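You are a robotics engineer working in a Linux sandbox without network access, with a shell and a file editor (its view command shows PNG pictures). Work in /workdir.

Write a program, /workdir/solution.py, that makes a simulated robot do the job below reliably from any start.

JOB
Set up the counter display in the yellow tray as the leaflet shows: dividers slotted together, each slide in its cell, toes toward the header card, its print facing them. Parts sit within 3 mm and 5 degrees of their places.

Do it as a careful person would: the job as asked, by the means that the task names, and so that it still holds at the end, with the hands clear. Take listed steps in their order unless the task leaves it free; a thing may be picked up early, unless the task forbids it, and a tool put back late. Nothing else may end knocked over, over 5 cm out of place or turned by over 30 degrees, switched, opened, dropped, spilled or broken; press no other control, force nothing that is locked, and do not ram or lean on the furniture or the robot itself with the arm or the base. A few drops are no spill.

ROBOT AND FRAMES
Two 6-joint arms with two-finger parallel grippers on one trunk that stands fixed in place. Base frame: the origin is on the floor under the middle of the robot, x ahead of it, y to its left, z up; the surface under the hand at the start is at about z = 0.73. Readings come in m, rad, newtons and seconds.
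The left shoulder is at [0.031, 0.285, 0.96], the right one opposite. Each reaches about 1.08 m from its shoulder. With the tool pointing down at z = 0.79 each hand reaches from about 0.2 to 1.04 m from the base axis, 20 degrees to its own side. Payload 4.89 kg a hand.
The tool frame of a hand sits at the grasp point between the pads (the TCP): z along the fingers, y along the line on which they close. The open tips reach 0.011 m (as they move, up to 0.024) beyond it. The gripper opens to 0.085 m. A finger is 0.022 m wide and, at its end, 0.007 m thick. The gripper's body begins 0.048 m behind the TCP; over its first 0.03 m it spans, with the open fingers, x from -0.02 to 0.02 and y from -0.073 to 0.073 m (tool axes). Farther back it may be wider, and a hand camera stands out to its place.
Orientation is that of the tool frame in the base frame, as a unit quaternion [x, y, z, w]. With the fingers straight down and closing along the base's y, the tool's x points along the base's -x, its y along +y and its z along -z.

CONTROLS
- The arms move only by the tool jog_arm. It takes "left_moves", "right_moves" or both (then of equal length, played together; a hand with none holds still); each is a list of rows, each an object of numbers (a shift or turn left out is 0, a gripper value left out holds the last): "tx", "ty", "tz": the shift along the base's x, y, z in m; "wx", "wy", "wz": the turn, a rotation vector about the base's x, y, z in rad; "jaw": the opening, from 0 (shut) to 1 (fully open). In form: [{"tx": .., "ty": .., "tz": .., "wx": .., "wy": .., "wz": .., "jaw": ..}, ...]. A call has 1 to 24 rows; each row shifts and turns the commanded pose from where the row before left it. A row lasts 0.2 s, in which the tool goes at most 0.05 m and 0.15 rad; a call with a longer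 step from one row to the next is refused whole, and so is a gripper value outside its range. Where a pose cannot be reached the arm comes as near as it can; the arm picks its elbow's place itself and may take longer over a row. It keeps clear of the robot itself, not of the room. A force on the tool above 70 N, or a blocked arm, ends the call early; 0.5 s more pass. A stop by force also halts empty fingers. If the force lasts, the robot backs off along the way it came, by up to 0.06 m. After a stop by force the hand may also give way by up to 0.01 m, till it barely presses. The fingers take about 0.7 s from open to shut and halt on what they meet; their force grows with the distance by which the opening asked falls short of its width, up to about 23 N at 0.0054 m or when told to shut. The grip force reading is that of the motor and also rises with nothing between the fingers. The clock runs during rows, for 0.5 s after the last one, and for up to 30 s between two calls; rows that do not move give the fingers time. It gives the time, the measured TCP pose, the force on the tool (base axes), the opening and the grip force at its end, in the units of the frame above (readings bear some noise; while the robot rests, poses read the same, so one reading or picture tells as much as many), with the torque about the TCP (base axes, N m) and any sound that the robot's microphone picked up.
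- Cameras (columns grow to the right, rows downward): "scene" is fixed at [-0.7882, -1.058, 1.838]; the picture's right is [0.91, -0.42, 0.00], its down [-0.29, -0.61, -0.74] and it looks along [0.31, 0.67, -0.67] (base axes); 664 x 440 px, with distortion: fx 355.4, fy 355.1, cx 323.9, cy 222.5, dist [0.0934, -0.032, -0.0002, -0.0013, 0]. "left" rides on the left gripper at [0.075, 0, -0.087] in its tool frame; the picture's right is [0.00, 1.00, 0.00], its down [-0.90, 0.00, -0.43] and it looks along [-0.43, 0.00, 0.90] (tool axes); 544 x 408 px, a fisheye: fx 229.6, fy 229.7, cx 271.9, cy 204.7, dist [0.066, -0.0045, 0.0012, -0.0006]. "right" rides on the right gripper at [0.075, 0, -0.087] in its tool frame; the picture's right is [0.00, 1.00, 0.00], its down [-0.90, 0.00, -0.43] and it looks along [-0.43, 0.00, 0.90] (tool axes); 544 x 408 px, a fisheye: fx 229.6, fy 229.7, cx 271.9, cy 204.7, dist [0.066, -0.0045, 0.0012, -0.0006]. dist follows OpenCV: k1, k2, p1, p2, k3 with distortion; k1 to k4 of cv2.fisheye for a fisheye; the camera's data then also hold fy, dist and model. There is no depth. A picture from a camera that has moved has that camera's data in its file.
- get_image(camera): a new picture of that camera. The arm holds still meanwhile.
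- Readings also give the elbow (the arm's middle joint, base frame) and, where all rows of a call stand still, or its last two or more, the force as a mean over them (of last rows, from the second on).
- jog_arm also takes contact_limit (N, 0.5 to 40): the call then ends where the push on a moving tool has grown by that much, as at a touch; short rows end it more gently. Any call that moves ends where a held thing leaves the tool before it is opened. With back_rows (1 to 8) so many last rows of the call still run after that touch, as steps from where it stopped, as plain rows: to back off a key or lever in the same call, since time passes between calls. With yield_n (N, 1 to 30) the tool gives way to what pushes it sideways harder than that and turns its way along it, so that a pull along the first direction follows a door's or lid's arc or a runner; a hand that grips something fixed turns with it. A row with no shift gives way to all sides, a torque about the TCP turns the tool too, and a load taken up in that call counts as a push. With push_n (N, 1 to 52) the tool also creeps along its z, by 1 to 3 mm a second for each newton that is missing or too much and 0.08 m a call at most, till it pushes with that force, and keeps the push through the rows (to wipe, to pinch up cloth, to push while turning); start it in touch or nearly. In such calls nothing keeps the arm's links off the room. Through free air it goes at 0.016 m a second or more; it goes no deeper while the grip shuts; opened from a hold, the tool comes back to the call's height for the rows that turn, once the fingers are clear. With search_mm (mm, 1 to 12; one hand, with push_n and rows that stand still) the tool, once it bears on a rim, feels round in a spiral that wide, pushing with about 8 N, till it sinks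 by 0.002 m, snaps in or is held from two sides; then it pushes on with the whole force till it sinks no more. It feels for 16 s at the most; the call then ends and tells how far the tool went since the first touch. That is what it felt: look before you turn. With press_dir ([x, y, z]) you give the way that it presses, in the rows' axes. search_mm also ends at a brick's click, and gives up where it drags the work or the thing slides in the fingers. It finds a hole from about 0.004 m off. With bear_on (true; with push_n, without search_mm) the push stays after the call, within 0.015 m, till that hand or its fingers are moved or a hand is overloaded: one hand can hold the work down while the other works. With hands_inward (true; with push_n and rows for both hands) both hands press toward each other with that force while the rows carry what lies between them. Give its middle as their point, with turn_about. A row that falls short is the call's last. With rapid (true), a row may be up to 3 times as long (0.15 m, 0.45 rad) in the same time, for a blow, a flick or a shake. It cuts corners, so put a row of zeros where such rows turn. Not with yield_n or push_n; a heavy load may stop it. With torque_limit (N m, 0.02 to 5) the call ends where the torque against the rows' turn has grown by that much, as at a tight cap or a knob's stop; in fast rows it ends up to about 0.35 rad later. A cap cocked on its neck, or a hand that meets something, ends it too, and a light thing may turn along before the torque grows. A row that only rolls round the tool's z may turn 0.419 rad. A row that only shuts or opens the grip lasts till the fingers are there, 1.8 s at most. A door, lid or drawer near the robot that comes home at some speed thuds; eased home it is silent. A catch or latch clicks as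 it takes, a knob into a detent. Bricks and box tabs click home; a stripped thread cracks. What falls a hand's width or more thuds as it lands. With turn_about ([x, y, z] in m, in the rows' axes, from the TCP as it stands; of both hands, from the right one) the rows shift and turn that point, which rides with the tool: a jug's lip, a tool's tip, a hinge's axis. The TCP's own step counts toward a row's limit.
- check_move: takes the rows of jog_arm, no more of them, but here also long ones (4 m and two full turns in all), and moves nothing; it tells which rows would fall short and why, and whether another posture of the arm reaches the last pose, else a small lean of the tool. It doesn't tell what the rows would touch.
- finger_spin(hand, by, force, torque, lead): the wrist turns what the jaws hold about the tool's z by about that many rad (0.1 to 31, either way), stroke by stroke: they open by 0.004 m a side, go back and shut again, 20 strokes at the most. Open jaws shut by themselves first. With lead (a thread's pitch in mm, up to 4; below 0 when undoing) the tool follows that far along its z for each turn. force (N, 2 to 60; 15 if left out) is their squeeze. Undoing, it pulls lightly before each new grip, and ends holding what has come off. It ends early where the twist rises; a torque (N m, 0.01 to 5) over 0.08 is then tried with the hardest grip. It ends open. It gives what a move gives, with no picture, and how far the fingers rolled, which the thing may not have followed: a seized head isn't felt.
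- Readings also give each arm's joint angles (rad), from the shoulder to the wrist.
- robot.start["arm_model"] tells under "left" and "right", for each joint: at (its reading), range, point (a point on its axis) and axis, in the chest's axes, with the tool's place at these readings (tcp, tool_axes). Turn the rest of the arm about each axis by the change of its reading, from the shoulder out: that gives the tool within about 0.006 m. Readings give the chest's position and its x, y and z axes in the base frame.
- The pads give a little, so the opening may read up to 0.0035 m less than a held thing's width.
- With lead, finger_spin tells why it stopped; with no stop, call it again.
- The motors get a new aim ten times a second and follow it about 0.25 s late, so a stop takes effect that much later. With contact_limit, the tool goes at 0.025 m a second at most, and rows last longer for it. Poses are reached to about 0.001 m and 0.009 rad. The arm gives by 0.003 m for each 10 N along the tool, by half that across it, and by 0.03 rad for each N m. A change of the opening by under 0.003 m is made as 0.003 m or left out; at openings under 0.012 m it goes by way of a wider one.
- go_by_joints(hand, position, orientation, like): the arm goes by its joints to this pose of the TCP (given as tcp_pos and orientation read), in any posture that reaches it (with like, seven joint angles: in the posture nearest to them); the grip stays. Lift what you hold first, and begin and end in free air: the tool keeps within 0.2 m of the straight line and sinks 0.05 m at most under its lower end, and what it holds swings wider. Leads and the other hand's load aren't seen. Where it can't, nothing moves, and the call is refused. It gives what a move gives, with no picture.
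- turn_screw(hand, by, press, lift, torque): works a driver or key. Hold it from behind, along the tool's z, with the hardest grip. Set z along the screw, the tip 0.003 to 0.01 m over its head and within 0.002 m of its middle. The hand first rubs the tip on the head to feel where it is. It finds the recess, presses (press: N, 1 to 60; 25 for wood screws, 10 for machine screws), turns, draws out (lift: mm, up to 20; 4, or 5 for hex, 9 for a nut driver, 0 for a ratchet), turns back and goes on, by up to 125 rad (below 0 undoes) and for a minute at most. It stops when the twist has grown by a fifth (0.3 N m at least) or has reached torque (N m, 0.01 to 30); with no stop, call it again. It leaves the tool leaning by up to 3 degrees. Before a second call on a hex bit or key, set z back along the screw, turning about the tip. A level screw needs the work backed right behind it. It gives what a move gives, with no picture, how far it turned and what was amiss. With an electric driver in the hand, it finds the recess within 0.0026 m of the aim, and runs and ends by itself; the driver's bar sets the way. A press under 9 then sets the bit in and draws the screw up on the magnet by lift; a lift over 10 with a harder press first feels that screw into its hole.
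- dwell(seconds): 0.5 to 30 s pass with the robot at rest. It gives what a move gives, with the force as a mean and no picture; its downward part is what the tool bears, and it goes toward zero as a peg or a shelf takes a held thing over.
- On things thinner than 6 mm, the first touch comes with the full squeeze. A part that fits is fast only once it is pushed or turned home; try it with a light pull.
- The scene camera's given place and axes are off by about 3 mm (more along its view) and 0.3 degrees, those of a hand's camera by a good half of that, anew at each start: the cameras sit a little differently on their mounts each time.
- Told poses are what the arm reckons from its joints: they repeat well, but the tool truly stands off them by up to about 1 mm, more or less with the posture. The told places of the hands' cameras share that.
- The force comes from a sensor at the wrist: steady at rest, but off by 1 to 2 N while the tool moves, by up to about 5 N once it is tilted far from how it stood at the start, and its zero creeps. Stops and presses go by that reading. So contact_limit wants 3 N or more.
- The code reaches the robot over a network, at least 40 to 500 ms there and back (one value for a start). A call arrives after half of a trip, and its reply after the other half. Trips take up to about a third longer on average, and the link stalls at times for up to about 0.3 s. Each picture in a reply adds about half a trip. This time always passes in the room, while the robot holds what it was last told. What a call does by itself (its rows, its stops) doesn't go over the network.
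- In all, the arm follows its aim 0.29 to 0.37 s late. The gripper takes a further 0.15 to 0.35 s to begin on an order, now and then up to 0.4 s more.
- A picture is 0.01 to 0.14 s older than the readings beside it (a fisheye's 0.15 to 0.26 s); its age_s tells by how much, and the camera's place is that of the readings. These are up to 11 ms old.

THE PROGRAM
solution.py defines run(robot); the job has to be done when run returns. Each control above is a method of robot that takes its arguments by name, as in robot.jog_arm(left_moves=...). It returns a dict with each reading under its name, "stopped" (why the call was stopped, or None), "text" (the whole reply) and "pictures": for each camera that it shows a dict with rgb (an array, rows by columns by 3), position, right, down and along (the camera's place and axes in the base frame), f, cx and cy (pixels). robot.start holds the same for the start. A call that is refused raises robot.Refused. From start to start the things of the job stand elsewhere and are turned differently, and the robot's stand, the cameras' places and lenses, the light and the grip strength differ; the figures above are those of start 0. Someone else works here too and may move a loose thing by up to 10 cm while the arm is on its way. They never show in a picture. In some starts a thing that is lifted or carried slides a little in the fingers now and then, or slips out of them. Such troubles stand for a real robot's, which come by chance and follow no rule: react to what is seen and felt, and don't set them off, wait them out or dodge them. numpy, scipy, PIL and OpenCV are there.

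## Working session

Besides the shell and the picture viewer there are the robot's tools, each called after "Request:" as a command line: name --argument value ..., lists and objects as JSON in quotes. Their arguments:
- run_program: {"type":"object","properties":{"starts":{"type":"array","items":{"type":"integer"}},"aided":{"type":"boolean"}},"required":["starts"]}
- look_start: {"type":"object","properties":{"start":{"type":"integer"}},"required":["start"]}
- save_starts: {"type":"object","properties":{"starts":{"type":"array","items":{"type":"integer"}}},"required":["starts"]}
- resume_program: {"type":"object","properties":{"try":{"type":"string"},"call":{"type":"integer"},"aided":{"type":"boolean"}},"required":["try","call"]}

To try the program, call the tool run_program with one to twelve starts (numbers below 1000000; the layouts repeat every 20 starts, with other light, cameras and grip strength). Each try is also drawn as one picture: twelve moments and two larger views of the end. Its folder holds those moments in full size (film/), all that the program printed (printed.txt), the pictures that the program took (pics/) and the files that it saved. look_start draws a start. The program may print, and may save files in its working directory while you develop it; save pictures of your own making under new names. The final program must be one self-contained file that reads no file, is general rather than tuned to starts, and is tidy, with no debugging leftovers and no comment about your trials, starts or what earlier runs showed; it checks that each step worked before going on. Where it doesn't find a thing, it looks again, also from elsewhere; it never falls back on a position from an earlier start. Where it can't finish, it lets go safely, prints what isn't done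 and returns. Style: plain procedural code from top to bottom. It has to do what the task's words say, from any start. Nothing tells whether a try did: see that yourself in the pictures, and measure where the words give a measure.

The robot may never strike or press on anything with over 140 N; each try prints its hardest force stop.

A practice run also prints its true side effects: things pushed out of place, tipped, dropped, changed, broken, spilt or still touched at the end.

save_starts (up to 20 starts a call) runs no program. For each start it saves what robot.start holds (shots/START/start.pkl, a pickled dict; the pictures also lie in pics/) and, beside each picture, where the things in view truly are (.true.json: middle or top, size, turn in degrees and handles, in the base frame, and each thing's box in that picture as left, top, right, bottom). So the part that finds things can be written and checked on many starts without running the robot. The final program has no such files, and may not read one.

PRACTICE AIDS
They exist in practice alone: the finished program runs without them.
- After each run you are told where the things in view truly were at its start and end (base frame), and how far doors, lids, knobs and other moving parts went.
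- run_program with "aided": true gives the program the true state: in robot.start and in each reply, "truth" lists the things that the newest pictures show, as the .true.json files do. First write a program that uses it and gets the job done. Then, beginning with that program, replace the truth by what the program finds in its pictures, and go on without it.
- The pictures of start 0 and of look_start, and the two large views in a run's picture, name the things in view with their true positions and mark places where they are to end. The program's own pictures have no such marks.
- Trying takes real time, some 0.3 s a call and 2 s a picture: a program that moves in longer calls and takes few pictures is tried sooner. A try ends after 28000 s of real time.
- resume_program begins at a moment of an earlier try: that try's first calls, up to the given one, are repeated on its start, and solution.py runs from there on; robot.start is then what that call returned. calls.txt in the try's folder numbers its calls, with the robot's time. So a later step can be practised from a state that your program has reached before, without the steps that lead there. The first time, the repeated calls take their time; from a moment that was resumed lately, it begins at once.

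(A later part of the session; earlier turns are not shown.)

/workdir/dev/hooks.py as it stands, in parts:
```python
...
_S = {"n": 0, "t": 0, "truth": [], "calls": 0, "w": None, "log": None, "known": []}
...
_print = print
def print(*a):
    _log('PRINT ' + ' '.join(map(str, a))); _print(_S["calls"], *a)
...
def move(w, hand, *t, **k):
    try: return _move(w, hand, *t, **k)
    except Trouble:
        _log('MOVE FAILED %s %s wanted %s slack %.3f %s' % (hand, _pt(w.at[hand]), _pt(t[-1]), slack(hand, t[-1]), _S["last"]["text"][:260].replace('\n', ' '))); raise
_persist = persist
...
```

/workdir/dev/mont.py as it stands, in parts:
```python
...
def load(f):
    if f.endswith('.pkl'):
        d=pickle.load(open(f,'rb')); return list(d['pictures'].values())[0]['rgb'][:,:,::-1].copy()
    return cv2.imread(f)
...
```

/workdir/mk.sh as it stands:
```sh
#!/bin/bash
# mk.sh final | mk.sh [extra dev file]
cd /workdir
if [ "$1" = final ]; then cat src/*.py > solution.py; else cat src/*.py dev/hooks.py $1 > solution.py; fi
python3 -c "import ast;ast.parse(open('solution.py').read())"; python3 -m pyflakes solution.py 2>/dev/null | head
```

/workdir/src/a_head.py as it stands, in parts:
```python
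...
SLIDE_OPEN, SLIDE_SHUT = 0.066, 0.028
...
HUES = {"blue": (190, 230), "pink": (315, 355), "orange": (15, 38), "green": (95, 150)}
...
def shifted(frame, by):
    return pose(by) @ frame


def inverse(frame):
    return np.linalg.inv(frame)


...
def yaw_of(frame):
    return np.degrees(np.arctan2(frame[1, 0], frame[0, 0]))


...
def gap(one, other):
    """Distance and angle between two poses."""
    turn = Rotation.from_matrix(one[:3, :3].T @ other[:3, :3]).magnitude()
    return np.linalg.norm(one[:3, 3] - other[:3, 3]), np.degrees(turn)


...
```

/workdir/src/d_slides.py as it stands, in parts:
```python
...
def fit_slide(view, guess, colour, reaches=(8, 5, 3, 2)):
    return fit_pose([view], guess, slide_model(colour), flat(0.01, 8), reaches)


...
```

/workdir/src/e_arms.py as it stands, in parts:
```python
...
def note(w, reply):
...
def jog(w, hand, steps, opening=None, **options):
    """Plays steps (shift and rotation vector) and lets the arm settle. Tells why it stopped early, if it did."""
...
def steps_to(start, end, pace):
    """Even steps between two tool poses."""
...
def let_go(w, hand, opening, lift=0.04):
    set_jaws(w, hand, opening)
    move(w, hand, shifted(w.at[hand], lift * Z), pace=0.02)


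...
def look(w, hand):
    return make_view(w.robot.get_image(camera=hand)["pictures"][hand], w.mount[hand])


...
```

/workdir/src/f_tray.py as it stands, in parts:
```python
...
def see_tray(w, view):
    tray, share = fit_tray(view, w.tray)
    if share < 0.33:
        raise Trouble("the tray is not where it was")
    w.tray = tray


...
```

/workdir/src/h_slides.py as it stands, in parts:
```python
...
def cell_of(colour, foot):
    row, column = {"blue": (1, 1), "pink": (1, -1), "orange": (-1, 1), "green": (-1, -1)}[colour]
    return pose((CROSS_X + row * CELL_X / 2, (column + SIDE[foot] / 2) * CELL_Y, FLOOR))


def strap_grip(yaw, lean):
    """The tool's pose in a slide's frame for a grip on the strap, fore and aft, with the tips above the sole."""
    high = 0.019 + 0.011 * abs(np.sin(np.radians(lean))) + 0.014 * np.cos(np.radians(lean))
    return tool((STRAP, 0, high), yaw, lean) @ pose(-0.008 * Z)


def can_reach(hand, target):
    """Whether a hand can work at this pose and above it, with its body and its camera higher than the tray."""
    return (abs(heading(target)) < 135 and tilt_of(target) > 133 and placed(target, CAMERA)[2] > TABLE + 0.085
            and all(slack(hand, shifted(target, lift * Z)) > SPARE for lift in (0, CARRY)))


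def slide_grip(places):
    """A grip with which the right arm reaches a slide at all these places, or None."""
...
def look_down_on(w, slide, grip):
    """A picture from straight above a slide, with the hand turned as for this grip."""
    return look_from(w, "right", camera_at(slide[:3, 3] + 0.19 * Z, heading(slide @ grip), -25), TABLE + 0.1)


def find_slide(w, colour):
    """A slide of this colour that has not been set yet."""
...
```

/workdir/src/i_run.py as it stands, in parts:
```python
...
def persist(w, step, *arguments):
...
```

View /tmp/z.png

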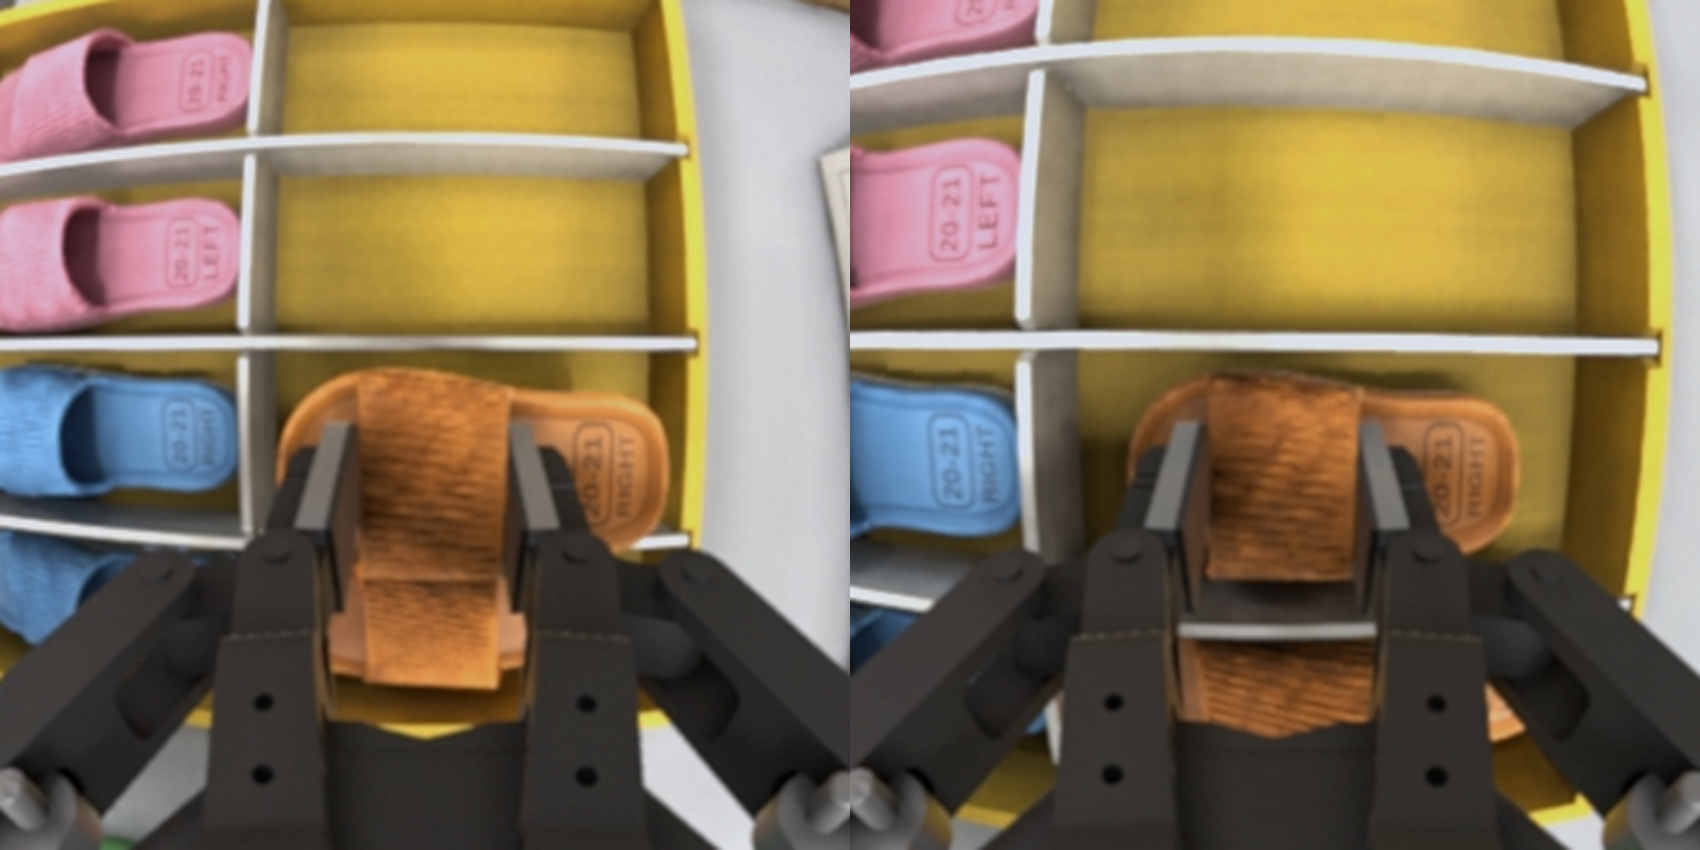

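```bash
cd /workdir; grep -nE "take_slide|Trying|=== |STOP" runs/013_start104/log.txt | grep -v "set_card\|card" | cut -c1-200 | sed -n '5,90p'
```

```text
59: 45  107 === 4 set_divider ('long', -0.067)
91: 69  161 === 5 set_divider ('long', 0)
123: 92  211 === 6 set_divider ('long', 0.067)
148:109  248 PRINT Trying again: the left hand did not get to its place (stopped in row 5 (left hand): the force on the tool changed by as much as was asked; the commanded pose now lies on the row's l
166:121  280 PRINT Trying again: the left hand did not get to its place (stopped in row 5 (left hand): the force on the tool changed by as much as was asked; the commanded pose now lies on the row's l
191:139  327 === 7 draw_tray_near ()
192:139  327 === 8 set_slide ('blue',)
201:145  341 take_slide<take_from_table: r [500.7 -226.6 805.5] h-86.1 F[-0.7, 0.2, -1.0] w66.2 g0.1 
202:146  344 feel<take_slide: r [500.8 -226.4 773.0] h-86.1 F[-1.0, 0.0, -0.9] w66.2 g0.0 
203:147  346 set_jaws<take_slide: r [500.8 -226.8 774.0] h-86.1 F[-0.6, 0.5, 1.4] w35.9 g5.3 
220:157  364 === 9 set_slide ('blue',)
231:166  387 take_slide<take_from_table: r [687.8 -128.5 805.6] h-85.6 F[-1.3, -0.3, -1.0] w66.2 g0.1 
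232:167  390 feel<take_slide: r [688.0 -128.6 773.6] h-86.0 F[-1.3, 0.0, -0.5] w66.2 g0.1 
233:168  393 set_jaws<take_slide: r [688.1 -128.4 773.6] h-86.2 F[-1.1, 0.3, -1.5] w36.6 g0.6 
234:169  395 set_jaws<take_slide: r [688.2 -128.3 773.3] h-86.2 F[-0.9, -0.1, -1.2] w65.9 g0.1 
235:169  395 PRINT Trying again: the slide is not in the fingers.
258:189  454 take_slide<take_from_table: r [687.0 -127.6 805.5] h-86.3 F[-0.8, -0.1, -1.3] w65.9 g0.1 
259:190  457 feel<take_slide: r [687.5 -127.1 773.6] h-86.3 F[-0.7, 0.6, -0.6] w65.9 g0.0 
260:191  459 set_jaws<take_slide: r [687.1 -127.3 774.7] h-86.3 F[-1.0, 0.9, 2.5] w35.2 g6.8 
267:195  469 feel<lay_slide: r [673.1 252.2 780.8] h-93.2 F[-1.0, 0.0, -1.5] w35.2 g5.5 STOP stopped in row 11 (right hand): the force on the tool changed by as much as was asked; the commanded pose n
271:197  471 feel<lay_slide: r [673.3 253.1 780.3] h-93.2 F[-1.0, 0.1, -0.2] w35.5 g6.3 STOP stopped in row 4 (right hand): the force on the tool changed by as much as was asked; the commanded pose no
272:198  472 feel<lay_slide: r [673.3 253.1 780.1] h-93.2 F[-1.0, 0.5, 0.0] w35.2 g6.8 STOP stopped in row 3 (right hand): the force on the tool changed by as much as was asked; the commanded pose now
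273:199  473 feel<lay_slide: r [673.3 253.1 780.0] h-93.2 F[-0.8, 0.4, -0.1] w35.2 g6.0 STOP stopped in row 3 (right hand): the force on the tool changed by as much as was asked; the commanded pose no
280:204  481 take_slide<settle_slide: r [671.3 255.5 809.9] h-94.4 F[-0.7, -0.7, -1.1] w66.2 g0.1 
281:205  484 feel<take_slide: r [671.3 254.6 776.7] h-95.0 F[-0.5, 0.5, -0.8] w66.2 g0.0 
282:206  486 set_jaws<take_slide: r [671.3 254.0 776.0] h-95.0 F[-0.1, -0.3, -0.7] w38.1 g0.1 
283:207  488 set_jaws<take_slide: r [671.6 254.0 777.3] h-95.1 F[-0.4, 0.1, -0.8] w66.2 g0.1 
284:207  488 PRINT Trying again: the slide is not in the fingers.
301:223  534 take_slide<settle_slide: r [671.3 255.6 809.8] h-94.5 F[-0.7, 0.3, -1.0] w66.2 g0.0 
302:224  537 feel<take_slide: r [671.1 255.5 777.6] h-95.1 F[-0.4, -0.2, -0.8] w66.2 g0.0 
303:225  540 set_jaws<take_slide: r [671.7 255.3 778.7] h-95.2 F[-0.6, -0.2, 2.2] w35.2 g6.9 
315:232  548 === 10 set_slide ('pink',)
323:237  559 take_slide<take_from_table: r [717.3 -320.1 804.9] h-104.1 F[-0.2, 0.6, -0.8] w66.2 g0.0 
324:238  562 feel<take_slide: r [717.1 -320.4 773.8] h-104.1 F[-0.6, -0.3, -0.7] w66.2 g0.1 
325:239  566 set_jaws<take_slide: r [716.7 -320.3 774.4] h-104.2 F[0.0, 0.0, -0.8] w35.2 g7.3 
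337:247  580 feel<lay_slide: r [660.6 119.8 777.8] h-94.3 F[0.0, 0.2, 0.2] w35.2 g6.8 STOP stopped in row 3 (right hand): the force on the tool changed by as much as was asked; the commanded pose now 
344:251  586 === 11 set_slide ('pink',)
355:260  609 take_slide<take_from_table: r [491.4 -47.8 805.6] h-76.1 F[-0.2, -0.7, -1.3] w65.9 g0.1 
356:261  612 feel<take_slide: r [491.8 -47.8 773.3] h-75.6 F[-0.5, 0.6, -1.0] w65.9 g0.1 
357:262  615 set_jaws<take_slide: r [492.2 -48.1 775.2] h-75.8 F[-0.6, 0.2, 3.5] w31.4 g26.0 
358:263  616 travel<carry_slide: r [491.6 -48.2 804.2] h-75.8 F[-0.4, 0.0, -2.1] w34.0 g0.0 STOP stopped in row 2 (right hand): the held thing left the tool; the commanded pose is now the measured one
360:263  616 PRINT Trying again: the right hand did not get to its place (stopped in row 2 (right hand): the held thing left the tool; the commanded pose is now the measured one).
383:283  673 take_slide<take_from_table: r [494.3 -46.7 805.4] h-73.9 F[-0.6, -0.5, -1.0] w65.9 g0.0 
384:284  676 feel<take_slide: r [495.7 -46.3 773.6] h-74.4 F[-0.3, -0.8, -0.7] w65.9 g0.1 
385:285  678 set_jaws<take_slide: r [496.0 -47.1 774.8] h-74.5 F[0.9, -1.1, 1.8] w35.2 g7.9 
402:295  694 === 12 set_slide ('orange',)
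410:300  704 take_slide<take_from_table: r [547.8 -335.4 805.6] h-99.5 F[-0.6, -0.1, -0.1] w65.9 g0.1 
411:301  706 feel<take_slide: r [547.0 -335.7 772.9] h-99.6 F[-0.1, 0.2, -0.6] w65.9 g0.0 
412:302  709 set_jaws<take_slide: r [546.7 -335.9 773.5] h-99.7 F[-0.8, 0.2, 1.8] w35.5 g6.2 
429:313  728 === 13 set_slide ('orange',)
440:322  754 take_slide<take_from_table: r [675.7 -45.2 805.7] h-92.0 F[-0.7, -0.9, -0.8] w66.2 g0.2 
441:323  757 feel<take_slide: r [676.0 -45.4 773.2] h-92.4 F[-0.5, 0.0, -0.1] w66.2 g0.0 
442:324  759 set_jaws<take_slide: r [676.4 -45.4 774.7] h-92.6 F[-0.9, 0.2, 1.9] w35.5 g6.7 
459:334  776 === 14 set_slide ('green',)
467:339  786 take_slide<take_from_table: r [680.4 -227.8 806.1] h-88.6 F[-1.0, -0.4, -0.6] w65.9 g0.0 
468:340  789 feel<take_slide: r [680.5 -227.8 773.4] h-88.6 F[-0.2, -0.4, -0.3] w65.9 g0.0 
469:341  792 set_jaws<take_slide: r [680.7 -228.4 774.4] h-89.2 F[-0.6, -0.2, 2.8] w35.2 g7.5 
486:351  809 === 15 set_slide ('green',)
494:356  820 take_slide<take_from_table: r [505.9 -147.7 805.1] h-85.9 F[0.0, -0.4, -1.2] w66.2 g0.1 
495:357  822 feel<take_slide: r [505.1 -147.8 774.2] h-85.9 F[-0.8, 0.2, -0.7] w66.2 g0.0 
496:358  826 set_jaws<take_slide: r [504.7 -148.2 773.8] h-86.0 F[-0.6, -0.5, -0.7] w36.6 g16.0 
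503:362  835 feel<lay_slide: r [519.1 127.7 780.6] h-94.0 F[-1.4, -0.6, -1.0] w35.5 g5.8 STOP stopped in row 11 (right hand): the force on the tool changed by as much as was asked; the commanded pose 
507:364  837 feel<lay_slide: r [519.0 128.1 779.7] h-93.9 F[-0.6, -0.5, -0.8] w35.9 g5.9 STOP stopped in row 4 (right hand): the force on the tool changed by as much as was asked; the commanded pose n
514:369  844 take_slide<settle_slide: r [516.9 130.1 809.7] h-95.0 F[-0.6, -0.3, -0.9] w66.2 g0.0 
515:370  847 feel<take_slide: r [517.0 130.4 777.3] h-95.5 F[-0.8, -0.2, -0.1] w66.2 g0.1 
516:371  850 set_jaws<take_slide: r [517.2 130.1 776.9] h-95.1 F[-0.5, -0.4, -0.8] w43.7 g0.7 STOP stopped in row 3 (right hand): the held thing left the tool; the commanded pose is now the measured o
517:372  852 set_jaws<take_slide: r [517.2 130.1 777.2] h-95.1 F[-0.6, -0.3, -0.9] w66.2 g0.1 
518:372  852 PRINT Trying again: the slide is not in the fingers.
535:386  894 take_slide<settle_slide: r [516.6 130.1 808.9] h-95.6 F[-1.1, 0.1, -0.8] w66.2 g0.1 
536:387  897 feel<take_slide: r [516.6 130.2 778.2] h-95.6 F[-0.7, -0.2, -0.5] w66.2 g0.1 
537:388  900 set_jaws<take_slide: r [516.3 129.7 778.2] h-95.2 F[-0.8, -0.4, -0.5] w34.4 g0.0 
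538:389  902 set_jaws<take_slide: r [516.1 129.7 778.0] h-95.2 F[-0.8, -0.4, -0.5] w66.2 g0.1 
539:389  902 PRINT Trying again: the slide is not in the fingers.
556:402  941 === 16 check_slides ()
572:406  947 === 17 set_header ()
597:427  996 feel<lower_header: l [729.9 155.5 897.7] h-93.6 F[-0.1, -1.4, 1.4] w3.0 g35.5 STOP stopped in row 7 (left hand): the force on the tool changed by as much as was asked; the commanded pose 
623:446 1049 === 18 put_tray_back ()
624:446 1049 === 19 check_display ()
```

```bash
cd /workdir; cat runs/014_start104/log.txt | cut -c1-200 | head -80; ls dev; cat runs/014_start104/solution.py | tail -40
```

```text
  2  393 : LOOK right display[0.579, 0.165, 0.756] y-93 t0 three-s[0.578, 0.165, 0.751] y-93 t0 one-slo[0.581, 0.232, 0.751] y-4 t0 one-slo[0.577, 0.165, 0.751] y-3 t0 one-slo[0.573, 0.098, 0.751] y-4
  6  397 : LOOK right 
 19  420 : LOOK right blue sl[0.675, -0.123, 0.753] y-84 t1
 64  486 PRINT END real 127 s, sim 486 s, calls 64, looks 3
base.py
cam.py
cardbench.py
drops.py
e1.py
e2.py
e3.py
e4.py
hooks.py
laystat.py
lg.sh
mont.py
off.py
reach.py
unseat.py
    except Trouble:
        _log('MOVE FAILED %s %s wanted %s slack %.3f %s' % (hand, _pt(w.at[hand]), _pt(t[-1]), slack(hand, t[-1]), _S["last"]["text"][:260].replace('\n', ' '))); raise
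_persist = persist
_S["step"] = -1
def persist(w, step, *a):
    _S["step"] += 1
    if "_RESUME" in globals():
        n, f = _RESUME
        if _S["step"] < n: return
        if _S["step"] == n:
            vars(w).update(_pk.load(open(f, 'rb'))); note(w, w.robot.start)
            if "_patch" in globals(): _patch(w)
    _pk.dump({k: v for k, v in vars(w).items() if k != 'robot'}, open('w%03d.pkl' % _S["calls"], 'wb'))
    _log('=== %d %s %s' % (_S["step"], step.__name__, a))
    return _persist(w, step, *a)
_run = run
def run(robot):
    t = _time.time(); _S["log"] = open('log.txt', 'w')
    try: (globals().get('_resume') or _run)(_Robot(robot))
    finally: print('END real %.0f s, sim %.0f s, calls %d, looks %d' % (_time.time() - t, _S["t"], _S["calls"], _S["n"]))
_wrap('search_stray', lambda out, *a: 'STRAY ' + (_ps(out) if out is not None else 'None'))

def _resume(robot):
    w = SimpleNamespace(robot=robot, **_pk.load(open('/workdir/runs/013_start104/w000.pkl', 'rb'))); note(w, robot.start)
    def st(tag, r): _print(tag, '%.1f' % r['time'], 'w%.1f g%.1f' % (r['right_grip_width'] * 1000, r['right_finger_force']), r['right_contact_force'], r['stopped'])
    z = {"tz": 0.0}
    for k in range(6):
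        shut = (0.034, 0.034, 0.034, 0.028, 0.028, 0.028)[k]
        st('shut %.3f' % shut, robot.jog_arm(right_moves=[dict(z, jaw=shut / 0.085), z, z]))
        if k in (0, 3): look(w, "right")
        for _ in range(3): st('  wait', robot.jog_arm(right_moves=[z]))
        if k == 0: look(w, "right")
        st('open', robot.jog_arm(right_moves=[dict(z, jaw=0.066 / 0.085), z, z]))
    note(w, robot.jog_arm(right_moves=[{"tz": 0.04}, z, z]))
    for k in range(24):
        r = robot.jog_arm(right_moves=[{"tz": 0.004 * (1 if k % 4 < 2 else -1)}] * 2 + [z, z]); note(w, r)
        _print(_pt(w.at['right']), 'tilt %.2f' % tilt_of(w.at['right']))
    for k in range(6):
        r = robot.jog_arm(right_moves=[z, z]); note(w, r)
        _print('still', _pt(w.at['right']), 'tilt %.2f' % tilt_of(w.at['right']))
```

```bash
cd /workdir; head -36 runs/014_start104/printed.txt; cat > /tmp/b.py <<'E'
import re,glob,numpy as np
for pat in ('013_*','020_*'):
  T=[]
  for d in sorted(glob.glob('/workdir/runs/'+pat)):
    L=open(d+'/log.txt').read().split('\n'); out=[]
    for l in L:
        if 'see_slide' in l and 'LOOK' in l:
            m=re.findall(r'\[[^\]]*, (0\.\d+)\] y\S+ t(\d+)',l)
            out+=[t for z,t in m if float(z)>0.79 and float(z)<0.83][:1]
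    print(d[-12:],out)
E
python3 /tmp/b.py
```

```text
shut 0.034 393.0 w36.6 g1.8 [-1.1, 0.3, -1.5] None
  wait 395.2 w32.6 g32.1 [-0.2, -0.4, 3.3] None
  wait 395.8 w35.5 g5.8 [-1.2, -0.2, -0.3] stopped in row 1 (right hand): the held thing left the tool; the commanded pose is now the measured one
  wait 396.8 w35.5 g5.9 [-0.6, 0.3, -0.7] None
open 398.8 w66.2 g0.1 [-0.8, -0.1, -0.8] None
shut 0.034 401.7 w42.2 g6.3 [-0.6, -0.6, 0.0] stopped in row 3 (right hand): the held thing left the tool; the commanded pose is now the measured one
  wait 403.2 w34.8 g6.6 [-0.5, -0.1, 1.3] None
  wait 404.2 w34.8 g7.2 [-0.3, -0.2, 1.5] None
  wait 405.2 w34.8 g7.3 [-0.3, 0.2, 1.4] None
open 407.1 w66.2 g0.2 [-0.5, -0.1, -0.9] None
shut 0.034 409.9 w30.3 g22.1 [-0.1, -0.4, 2.1] None
  wait 411.7 w34.8 g1.2 [-0.3, 0.1, -1.1] None
  wait 413.6 w35.2 g2.9 [-0.7, -0.1, -0.9] None
  wait 415.1 w34.4 g8.3 [-0.3, -0.5, -0.6] None
open 417.1 w67.0 g0.1 [-0.2, -0.1, -1.5] None
shut 0.028 420.1 w31.1 g11.9 [-0.8, -0.3, 1.3] None
  wait 421.3 w31.4 g15.1 [-0.2, 0.3, 1.2] None
  wait 422.2 w31.4 g14.8 [-0.3, 0.2, 1.3] None
  wait 423.2 w31.4 g15.3 [-0.4, 0.0, 1.0] None
open 425.2 w66.2 g0.0 [-0.9, 0.1, -1.3] None
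shut 0.028 427.8 w31.1 g17.4 [-1.2, -0.1, 2.1] None
  wait 428.8 w31.1 g16.9 [-1.0, 0.0, 1.8] None
  wait 429.8 w31.1 g16.8 [-1.1, -0.1, 1.8] None
  wait 430.7 w31.1 g16.3 [-1.0, -0.2, 1.8] None
open 432.7 w65.9 g0.2 [-0.7, -0.1, -0.6] None
shut 0.028 435.3 w31.1 g15.6 [-0.7, 0.0, 2.1] None
  wait 436.2 w31.1 g16.5 [-0.5, 0.2, 2.0] None
  wait 437.2 w31.1 g16.9 [-0.5, 0.0, 1.8] None
  wait 438.1 w31.1 g17.1 [-0.3, -0.2, 2.0] None
open 439.9 w65.9 g0.1 [-0.2, 0.0, -1.1] None
[687.7 -129.5 820.7] h-86.2 tilt 155.18
[687.7 -129.4 828.7] h-86.2 tilt 155.18
[687.7 -129.3 820.6] h-86.2 tilt 155.18
[687.8 -129.3 812.2] h-86.2 tilt 155.18
[687.7 -129.5 820.5] h-86.2 tilt 155.18
[687.7 -129.4 828.5] h-86.2 tilt 155.18
013_start101 ['1', '1', '0', '2', '1', '1', '3', '1']
013_start103 ['1', '1', '0', '1', '0', '1', '1', '1']
013_start104 ['1', '3', '0', '2', '1', '1', '1', '1']
013_start105 []
013_start106 ['1', '2', '1', '1', '2', '1', '1', '4']
013_start107 ['1', '1', '0', '0', '0', '1', '1', '1']
020_start205 ['2', '2', '4', '2', '1', '3', '3', '2']
020_start208 ['1', '4', '4', '1', '2', '1', '2', '2']
020_start209 ['1', '2', '1', '2', '2', '2', '2', '2']
020_start210 ['2', '1', '1', '2', '1', '1', '1', '1']
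020_start211 ['1', '2', '4', '1', '3', '3', '1', '3']
020_start213 ['2', '2', '2', '2', '1', '23', '2', '3', '1', '1']
```

```bash
cd /workdir; cp -r src bak/src_c7a; grep -n "=== " runs/020_start208/log.txt | cut -c1-60 | tail -12; grep -n "=== " runs/020_start213/log.txt | cut -c1-60| tail -14
cat > dev/e5.py <<'E'


def _resume(robot):
    w = SimpleNamespace(robot=robot, **_pk.load(open(_W, 'rb'))); note(w, robot.start)
    rng = np.random.default_rng(1)
    for rep in range(_N):
      for shut, dz in _CASES:
        for sl in _SLIDES(w):
            colour, cell = sl[0], cell_of(*sl)
            grip0 = slide_grip([w.tray @ cell])
            grip = shifted(grip0, dz * Z)
            def measure():
                view = look_down_on(w, w.tray @ cell, grip0); see_tray(w, view)
                return fit_slide(view, w.tray @ cell, colour)
            slide, share = measure() if not (_S.get('last_sl') == sl) else _S['last_fit']
            if share < 0.7: _print('lost'); return
            w.slide = sl; w.hand, w.grip, w.spot = "right", grip, slide
            move(w, "right", shifted(slide @ grip, 0.032 * Z), pace=0.02, opening=SLIDE_OPEN)
            move(w, "right", slide @ grip, pace=0.008)
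            z0 = w.at["right"][2, 3]
            jog(w, "right", [np.zeros(6)], shut)
            L = _S["last"]; g = (w.width["right"] * 1000, L["right_finger_force"], L["right_contact_force"][2], (w.at["right"][2, 3] - z0) * 1000)
            try:
                move(w, "right", shifted(w.tray @ cell @ grip, 0.05 * Z), pace=0.02)
            except Trouble as t:
                _print('slip', t); w.done.remove(sl); persist(w, set_slide, colour); _S['last_sl'] = None; continue
            view = look(w, "right")
            tr = [t for t in _S["truth"] if t['name'].startswith(colour) and t['centre'][2] > 0.78]
            move(w, "right", shifted(w.tray @ cell @ grip, 0.004 * Z), pace=0.01)
            jog(w, "right", steps_to(w.at["right"], shifted(w.tray @ cell @ grip, 0.002 * Z), 0.002))
            tool_err = (inverse(w.tray @ cell) @ w.at["right"] @ inverse(grip))[:3, 3] * 1000
            F = _S["last"]["right_contact_force"][2]
            let_go(w, "right", SLIDE_OPEN - 0.004)
            new, share = _S['last_fit'] = measure(); _S['last_sl'] = sl
            e = inverse(w.tray @ cell) @ new; e0 = inverse(w.tray @ cell) @ slide
            _print('RES %.3f %.3f %s w%.1f g%.1f Fz%.1f rise%.1f tilt%s | before %.1f %.1f | tool %.1f %.1f %.1f F%.1f | err %.1f %.1f %.1f sh%.2f' % (
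                shut, dz, sl, *g, [t['tilt'] for t in tr], *(e0[:2, 3] * 1000), *tool_err, F, *(e[:2, 3] * 1000), yaw_of(e), share))
E
cat dev/e5.py > /tmp/x.py; cat >> /tmp/x.py <<'E'
_W='/workdir/runs/020_start205/w265.pkl'; _N=4
_CASES=[(0.028,0),(0.031,0),(0.034,0),(0.028,0.003),(0.031,0.003),(0.034,0.003)]
_SLIDES=lambda w:[w.done[-1]]
E
./mk.sh /tmp/x.py
```

```text
185:127  334 === 8 set_slide ('blue',)
213:145  376 === 9 set_slide ('blue',)
296:204  531 === 10 set_slide ('pink',)
368:254  656 === 11 set_slide ('pink',)
398:275  708 === 12 set_slide ('orange',)
425:294  758 === 13 set_slide ('orange',)
455:315  811 === 14 set_slide ('green',)
482:332  850 === 15 set_slide ('green',)
546:376  946 === 16 check_slides ()
579:392  976 === 17 set_card ('header', array([[ 0.    ,  1.
621:421 1052 === 18 put_tray_back ()
622:421 1052 === 19 check_display ()
52: 43  116 === 3 set_card ('cross', array([[ 0.   , -1.   ,
92: 70  177 === 4 set_card ('long', array([[ 1.   ,  0.   , 
132: 98  240 === 5 set_card ('long', array([[ 1.   ,  0.   ,
169:122  294 === 6 set_card ('long', array([[ 1.   ,  0.   ,
206:146  349 === 7 draw_tray_near ()
207:146  349 === 8 set_slide ('blue',)
253:178  418 === 9 set_slide ('blue',)
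284:199  465 === 10 set_slide ('pink',)
311:218  507 === 11 set_slide ('pink',)
359:251  573 === 12 set_slide ('orange',)
386:271  620 === 13 set_slide ('orange',)
454:320  736 === 14 set_slide ('green',)
483:340  779 === 15 set_slide ('green',)
530:373  844 === 16 check_slides ()
```

Request:
resume_program --try "020_start205" --call 265 --aided true

```text
start 205: the program ran to its end; ended at 1393 s after 395 calls; force stops 0; side effects: none; picture: runs/021_start205/film.png
truly, at the start (base frame, m): display tray middle [0.72, 0.154, 0.756], turned 93.0 degrees; three-slot divider middle [0.853, 0.429, 0.755], turned 1.0 degrees; one-slot divider middle [0.852, 0.467, 0.755], turned 1.0 degrees; one-slot divider middle [0.854, 0.391, 0.755], turned 1.0 degrees; one-slot divider middle [0.855, 0.353, 0.755], turned 1.0 degrees; header card middle [0.851, 0.502, 0.805], turned 1.0 degrees; blue slide middle [0.81, -0.138, 0.752], turned -97.0 degrees; blue slide middle [0.627, -0.223, 0.752], turned -95.0 degrees; pink slide middle [0.836, -0.308, 0.752], turned -89.0 degrees; pink slide middle [0.634, -0.044, 0.752], turned -95.0 degrees; orange slide middle [0.651, -0.326, 0.752], turned -77.0 degrees; orange slide middle [0.818, -0.046, 0.752], turned -96.0 degrees; green slide middle [0.656, -0.124, 0.752], turned -91.0 degrees; green slide middle [0.851, -0.225, 0.752], turned -83.0 degrees; card stand middle [0.853, 0.429, 0.741], turned -89.0 degrees; yellow sole layer middle [0.655, 0.694, 0.745], turned -90.0 degrees
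truly, at the end (base frame, m): display tray middle [0.693, 0.154, 0.756], turned 93.0 degrees; three-slot divider middle [0.695, 0.155, 0.751], turned -87.0 degrees; one-slot divider middle [0.699, 0.088, 0.751], turned 3.0 degrees; one-slot divider middle [0.695, 0.155, 0.751], turned 3.0 degrees; one-slot divider middle [0.691, 0.221, 0.751], turned 3.0 degrees; header card middle [0.851, 0.501, 0.805], turned 1.0 degrees; blue slide middle [0.628, 0.05, 0.756], turned 95.0 degrees; blue slide middle [0.623, 0.117, 0.756], turned 94.0 degrees; pink slide middle [0.62, 0.184, 0.756], turned 94.0 degrees; pink slide middle [0.617, 0.252, 0.756], turned 95.0 degrees; orange slide middle [0.773, 0.06, 0.756], turned 93.0 degrees; orange slide middle [0.818, -0.046, 0.752], turned -96.0 degrees; green slide middle [0.656, -0.124, 0.752], turned -91.0 degrees; green slide middle [0.851, -0.225, 0.752], turned -83.0 degrees; leaflet middle [1.057, 0.062, 0.863], turned -79.0 degrees; yellow sole layer middle [0.655, 0.694, 0.745], turned -90.0 degrees
93
RES 0.031 0.000 ('orange', 'left') w33.9 g9.2 Fz1.8 rise1.1 tilt[1] | before -0.3 -0.5 | tool 0.0 -0.0 2.1 F-1.0 | err -0.5 -0.3 -0.6 sh0.87
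RES 0.034 0.000 ('orange', 'left') w36.3 g6.2 Fz2.0 rise1.2 tilt[1] | before -0.1 0.0 | tool -0.3 0.3 2.4 F-0.9 | err -0.2 0.4 -0.7 sh0.87
slip the right hand did not get to its place (stopped in row 4 (right hand): the held thing left the tool; the commanded pose is now the measured one)
slip the right hand did not get to its place (stopped in row 4 (right hand): the held thing left the tool; the commanded pose is now the measured one)
RES 0.034 0.003 ('orange', 'left') w36.3 g6.9 Fz2.0 rise1.3 tilt[1] | before -0.1 -0.5 | tool -0.1 0.9 1.8 F-1.0 | err -0.1 0.1 0.2 sh0.90
RES 0.028 0.000 ('orange', 'left') w32.0 g14.0 Fz2.3 rise1.6 tilt[1] | before 0.0 -0.2 | tool -0.6 -0.9 1.8 F-1.2 | err -0.8 -1.7 -0.0 sh0.92
RES 0.031 0.000 ('orange', 'left') w33.9 g9.3 Fz2.8 rise1.8 tilt[2] | before -0.8 -1.5 | tool 0.4 -0.5 2.8 F-1.1 | err -0.0 -0.8 -0.6 sh0.87
RES 0.034 0.000 ('orange', 'left') w36.3 g7.1 Fz1.9 rise1.1 tilt[0] | before -0.1 -0.9 | tool -0.1 0.4 1.7 F-0.7 | err 0.4 -0.6 -0.3 sh0.89
slip the right hand did not get to its place (stopped in row 4 (right hand): the held thing left the tool; the commanded pose is now the measured one)
slip the right hand did not get to its place (stopped in row 4 (right hand): the held thing left the tool; the commanded pose is now the measured one)
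RES 0.034 0.003 ('orange', 'left') w36.3 g6.8 Fz3.1 rise1.6 tilt[3] | before -1.0 0.0 | tool -0.0 -0.4 3.6 F2.5 | err -1.9 -1.5 -0.2 sh0.80
RES 0.028 0.000 ('orange', 'left') w32.0 g13.4 Fz1.6 rise1.7 tilt[1] | before -1.7 -1.3 | tool 0.3 -0.4 2.3 F0.9 | err 0.7 -1.1 0.1 sh0.84
RES 0.031 0.000 ('orange', 'left') w33.9 g8.9 Fz2.0 rise0.8 tilt[1] | before 0.6 -1.0 | tool -0.2 0.0 1.7 F-1.2 | err -0.4 0.1 0.2 sh0.82
RES 0.034 0.000 ('orange', 'left') w36.3 g6.5 Fz1.6 rise1.0 tilt[2] | before -0.3 -0.1 | tool 0.4 -0.4 2.0 F-1.2 | err 0.1 -1.1 0.2 sh0.84
slip the right hand did not get to its place (stopped in row 4 (right hand): the held thing left the tool; the commanded pose is now the measured one)
slip the right hand did not get to its place (stopped in row 4 (right hand): the held thing left the tool; the commanded pose is now the measured one)
RES 0.034 0.003 ('orange', 'left') w36.3 g6.4 Fz1.5 rise0.5 tilt[2] | before -0.5 -0.4 | tool 0.1 -0.0 2.1 F-0.6 | err 0.2 -1.2 -0.0 sh0.92
395 END real 1219 s, sim 1392 s, calls 395, looks 91
```

```bash
cd /workdir; grep -E "RES|slip" runs/021_start205/printed.txt | cut -c1-170; grep -B4 -A1 "held thing" runs/021_start205/log.txt | head -40 | cut -c1-170
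```

```text
RES 0.028 0.000 ('orange', 'left') w32.4 g13.9 Fz2.1 rise1.6 tilt[1] | before -0.5 -0.0 | tool 0.1 0.5 1.7 F-0.8 | err -0.2 -0.4 -0.6 sh0.93
RES 0.031 0.000 ('orange', 'left') w34.3 g9.5 Fz2.1 rise1.3 tilt[2] | before -0.1 -0.2 | tool 0.3 0.1 2.3 F-1.3 | err -0.1 -0.6 -0.2 sh0.92
RES 0.034 0.000 ('orange', 'left') w36.3 g6.2 Fz2.1 rise1.2 tilt[1] | before -0.3 -0.6 | tool 0.2 0.4 2.4 F-1.1 | err -0.4 -0.1 -0.5 sh0.92
slip the right hand did not get to its place (stopped in row 4 (right hand): the held thing left the tool; the commanded pose is now the measured one)
slip the right hand did not get to its place (stopped in row 4 (right hand): the held thing left the tool; the commanded pose is now the measured one)
RES 0.034 0.003 ('orange', 'left') w35.9 g6.8 Fz2.0 rise1.2 tilt[1] | before 0.1 0.0 | tool 0.5 -0.2 2.3 F-0.9 | err 0.1 -1.1 0.1 sh0.89
RES 0.028 0.000 ('orange', 'left') w32.0 g12.4 Fz3.2 rise1.9 tilt[3] | before 0.2 -1.3 | tool 0.1 -0.4 2.2 F1.8 | err -0.2 -0.3 -0.2 sh0.93
RES 0.031 0.000 ('orange', 'left') w33.9 g9.2 Fz1.8 rise1.1 tilt[1] | before -0.3 -0.5 | tool 0.0 -0.0 2.1 F-1.0 | err -0.5 -0.3 -0.6 sh0.87
RES 0.034 0.000 ('orange', 'left') w36.3 g6.2 Fz2.0 rise1.2 tilt[1] | before -0.1 0.0 | tool -0.3 0.3 2.4 F-0.9 | err -0.2 0.4 -0.7 sh0.87
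slip the right hand did not get to its place (stopped in row 4 (right hand): the held thing left the tool; the commanded pose is now the measured one)
slip the right hand did not get to its place (stopped in row 4 (right hand): the held thing left the tool; the commanded pose is now the measured one)
RES 0.034 0.003 ('orange', 'left') w36.3 g6.9 Fz2.0 rise1.3 tilt[1] | before -0.1 -0.5 | tool -0.1 0.9 1.8 F-1.0 | err -0.1 0.1 0.2 sh0.90
RES 0.028 0.000 ('orange', 'left') w32.0 g14.0 Fz2.3 rise1.6 tilt[1] | before 0.0 -0.2 | tool -0.6 -0.9 1.8 F-1.2 | err -0.8 -1.7 -0.0 sh0.92
RES 0.031 0.000 ('orange', 'left') w33.9 g9.3 Fz2.8 rise1.8 tilt[2] | before -0.8 -1.5 | tool 0.4 -0.5 2.8 F-1.1 | err -0.0 -0.8 -0.6 sh0.87
RES 0.034 0.000 ('orange', 'left') w36.3 g7.1 Fz1.9 rise1.1 tilt[0] | before -0.1 -0.9 | tool -0.1 0.4 1.7 F-0.7 | err 0.4 -0.6 -0.3 sh0.89
slip the right hand did not get to its place (stopped in row 4 (right hand): the held thing left the tool; the commanded pose is now the measured one)
slip the right hand did not get to its place (stopped in row 4 (right hand): the held thing left the tool; the commanded pose is now the measured one)
RES 0.034 0.003 ('orange', 'left') w36.3 g6.8 Fz3.1 rise1.6 tilt[3] | before -1.0 0.0 | tool -0.0 -0.4 3.6 F2.5 | err -1.9 -1.5 -0.2 sh0.80
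RES 0.028 0.000 ('orange', 'left') w32.0 g13.4 Fz1.6 rise1.7 tilt[1] | before -1.7 -1.3 | tool 0.3 -0.4 2.3 F0.9 | err 0.7 -1.1 0.1 sh0.84
RES 0.031 0.000 ('orange', 'left') w33.9 g8.9 Fz2.0 rise0.8 tilt[1] | before 0.6 -1.0 | tool -0.2 0.0 1.7 F-1.2 | err -0.4 0.1 0.2 sh0.82
RES 0.034 0.000 ('orange', 'left') w36.3 g6.5 Fz1.6 rise1.0 tilt[2] | before -0.3 -0.1 | tool 0.4 -0.4 2.0 F-1.2 | err 0.1 -1.1 0.2 sh0.84
slip the right hand did not get to its place (stopped in row 4 (right hand): the held thing left the tool; the commanded pose is now the measured one)
slip the right hand did not get to its place (stopped in row 4 (right hand): the held thing left the tool; the commanded pose is now the measured one)
RES 0.034 0.003 ('orange', 'left') w36.3 g6.4 Fz1.5 rise0.5 tilt[2] | before -0.5 -0.4 | tool 0.1 -0.0 2.1 F-0.6 | err 0.2 -1.2 -0.0 sh0.92
 35  670 measure: fit [774.1 57.7 734.0] y-177.4 p0.0 r0.0 sh0.92 intray [-75.4 100.4 4.0] y-0.5 p0.0 r0.0
 36  672 : r [761.1 53.4 812.2] h-87.5 F[-0.3, 0.6, -0.3] w66.3 g0.1 
 37  674 : r [760.1 54.0 781.1] h-87.4 F[-0.6, 0.5, -0.8] w66.3 g0.1 
 38  677 : r [760.5 53.6 783.6] h-87.4 F[-1.4, 0.1, 3.0] w32.0 g13.0 
 39  678 : r [760.6 53.8 827.4] h-87.0 F[-0.5, 0.7, -1.4] w28.1 g0.1 STOP stopped in row 4 (right hand): the held thing left the tool; the commanded pose is now the measu
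 39  678 MOVE FAILED right [760.6 53.8 827.4] h-87.0 wanted [760.4 53.5 830.6] h-86.9 slack 0.124 time: 678.1 left_tcp_pos: [0.4498, 0.4494, 1.0] left_orientation: [-0.00
--
 60  727 measure: fit [774.0 58.5 734.0] y-177.1 p0.0 r0.0 sh0.89 intray [-75.1 99.8 4.0] y-0.1 p0.0 r0.0
 61  729 : r [760.6 53.8 812.7] h-87.3 F[-0.1, 0.3, -1.1] w66.3 g0.1 
 62  731 : r [760.6 54.3 780.3] h-87.3 F[-0.7, 0.5, -1.0] w66.3 g0.1 
 63  733 : r [760.6 54.4 781.7] h-86.8 F[-1.6, 0.0, 1.8] w34.3 g9.9 
 64  735 : r [760.4 54.4 828.3] h-87.2 F[-1.0, 0.0, -0.9] w31.2 g0.0 STOP stopped in row 4 (right hand): the held thing left the tool; the commanded pose is now the measu
 64  735 MOVE FAILED right [760.4 54.4 828.3] h-87.2 wanted [760.6 53.7 830.6] h-86.9 slack 0.124 time: 734.6 left_tcp_pos: [0.4496, 0.4494, 1.0001] left_orientation: [-0
--
142  880 measure: fit [774.3 57.6 734.0] y-177.6 p0.0 r0.0 sh0.87 intray [-75.2 100.9 4.0] y-0.7 p0.0 r0.0
143  882 : r [760.8 53.3 812.2] h-87.3 F[-0.7, 0.1, -0.9] w66.3 g0.1 
144  884 : r [760.8 54.3 781.0] h-87.8 F[-0.8, 0.9, -1.2] w66.3 g0.0 
145  886 : r [760.4 53.9 782.9] h-87.8 F[-1.1, 0.4, 3.5] w31.6 g13.0 
146  888 : r [760.9 54.1 828.0] h-87.1 F[-0.9, 0.2, -1.1] w27.7 g0.2 STOP stopped in row 4 (right hand): the held thing left the tool; the commanded pose is now the measu
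146  888 MOVE FAILED right [760.9 54.1 828.0] h-87.1 wanted [760.7 53.9 830.6] h-86.9 slack 0.124 time: 887.8 left_tcp_pos: [0.4498, 0.4494, 1.0] left_orientation: [-0.00
--
168  938 measure: fit [774.6 58.1 734.0] y-177.2 p0.0 r0.0 sh0.92 intray [-75.8 100.5 4.0] y-0.3 p0.0 r0.0
169  941 : r [761.3 53.7 813.2] h-87.0 F[-0.3, 0.1, -0.5] w66.3 g0.0 
170  943 : r [761.7 54.4 780.2] h-87.6 F[-1.1, 0.1, -0.5] w66.3 g0.0 
171  945 : r [761.4 54.2 781.7] h-87.6 F[-1.8, -0.3, 2.4] w33.9 g9.2 
172  947 : r [760.6 53.7 828.3] h-86.8 F[-0.9, -0.2, -1.1] w31.2 g0.0 STOP stopped in row 4 (right hand): the held thing left the tool; the commanded pose is now the meas
172  947 MOVE FAILED right [760.6 53.7 828.3] h-86.8 wanted [760.5 53.9 830.6] h-86.9 slack 0.124 time: 946.6 left_tcp_pos: [0.4498, 0.4494, 1.0001] left_orientation: [-0
--
239 1072 measure: fit [773.2 58.7 734.0] y-177.2 p0.0 r0.0 sh0.89 intray [-74.6 99.9 4.0] y-0.3 p0.0 r0.0
240 1075 : r [759.2 54.6 812.5] h-86.8 F[-0.5, 0.4, -0.8] w66.3 g0.0 
241 1077 : r [760.3 54.8 780.3] h-87.3 F[-0.7, 0.5, -0.5] w66.3 g0.0 
242 1080 : r [760.1 54.5 782.5] h-87.3 F[-1.6, 0.4, 3.7] w32.0 g12.7 
243 1081 : r [760.2 54.7 828.0] h-87.0 F[-1.1, 0.5, -1.0] w28.1 g0.0 STOP stopped in row 4 (right hand): the held thing left the tool; the commanded pose is now the measu
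243 1081 MOVE FAILED right [760.2 54.7 828.0] h-87.0 wanted [760.3 54.1 830.6] h-86.9 slack 0.124 time: 1081.0 left_tcp_pos: [0.4498, 0.4494, 1.0] left_orientation: [-0.0
--
264 1129 measure: fit [773.8 58.7 734.0] y-177.2 p0.0 r0.0 sh0.92 intray [-75.0 100.3 4.0] y-0.3 p0.0 r0.0
265 1132 : r [760.2 54.4 812.0] h-86.8 F[-0.2, 0.2, -0.9] w66.3 g0.0 
266 1134 : r [760.4 55.2 781.0] h-87.4 F[-0.5, 0.2, -0.9] w66.3 g0.1 
267 1136 : r [760.4 54.4 783.2] h-87.4 F[-0.9, -1.3, 3.2] w34.7 g9.9 
268 1137 : r [760.5 55.3 826.7] h-86.9 F[-0.2, 0.7, -1.1] w31.2 g0.1 STOP stopped in row 4 (right hand): the held thing left the tool; the commanded pose is now the measu
```

```bash
cd /workdir; cat > dev/e6.py <<'E'


def _resume(robot):
    w = SimpleNamespace(robot=robot, **_pk.load(open('/workdir/runs/020_start205/w000.pkl', 'rb'))); note(w, robot.start)
    _persist(w, calibrate, "right")
    for colour in HUES:
        place = find_slide(w, colour)
        if slide_grip([place]) is not None and can_reach("right", place @ strap_grip(-90 if place[0, 0] > 0 else 90, 0)): break
    side = -90 if place[0, 0] > 0 else 90
    def measure():
        view = look_down_on(w, place, strap_grip(side, -25))
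        out = fit_slide(view, place, colour)
        if out[1] < 0.7:
            s = find_slide(w, colour); view = look_down_on(w, s, strap_grip(side, -25)); out = fit_slide(view, s, colour)
        return out
    slide, share = measure(); place = slide
    for rep in range(_N):
      for lean, dz, shut in _CASES:
            grip = shifted(strap_grip(side, lean), dz * Z)
            if share < 0.7: _print('lost'); return
            if gap(slide, place)[0] > 0.03: place = slide
            w.hand, w.grip, w.spot = "right", grip, slide
            try:
                move(w, "right", shifted(slide @ grip, 0.032 * Z), pace=0.02, opening=SLIDE_OPEN)
                move(w, "right", slide @ grip, pace=0.008)
                z0 = w.at["right"][2, 3]
                st = jog(w, "right", [np.zeros(6)], shut)
                L = _S["last"]; g = (w.width["right"] * 1000, L["right_finger_force"], L["right_contact_force"][2], (w.at["right"][2, 3] - z0) * 1000)
                move(w, "right", shifted(place @ grip, 0.05 * Z), pace=0.02)
            except Trouble as t:
                _print('RES', lean, dz, shut, 'SLIP', w.width["right"], t)
                if w.holds["right"]: move(w, "right", shifted(place @ grip, 0.002 * Z), pace=0.006)
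                let_go(w, "right", SLIDE_OPEN); slide, share = measure(); continue
            view = look(w, "right"); g2 = _S["last"]["right_finger_force"]
            tr = [t for t in _S["truth"] if t['name'].startswith(colour) and t['centre'][2] > 0.78]
            jog(w, "right", steps_to(w.at["right"], shifted(place @ grip, 0.002 * Z), 0.006))
            tool_err = (inverse(place) @ w.at["right"] @ inverse(grip))[:3, 3] * 1000
            F = _S["last"]["right_contact_force"][2]
            let_go(w, "right", SLIDE_OPEN - 0.004)
            e0 = inverse(place) @ slide
            slide, share = measure()
            e = inverse(place) @ slide
            _print('RES %d %.3f %.3f w%.1f g%.1f Fz%.1f rise%.1f %s g%.1f tilt%s | tool %.1f %.1f %.1f F%.1f | err %.1f %.1f %.1f sh%.2f' % (
                lean, dz, shut, *g, 'STOP' if st else '', g2, [t['tilt'] for t in tr], *tool_err, F, *(e[:2, 3] * 1000 - tool_err[:2]), yaw_of(e), share))
E
cat dev/e6.py > /tmp/x.py; cat >> /tmp/x.py <<'E'
_N=2
_CASES=[(-25,-0.003,0.031),(-25,-0.005,0.031),(-12,-0.003,0.031),(0,0,0.031),(0,-0.003,0.031),(0,-0.003,0.028),(-25,-0.004,0.028),(0,-0.003,0.034),(-25,-0.003,0.034),(0,0.003,0.028)]
E
./mk.sh /tmp/x.py
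```

```text
(no output)
```

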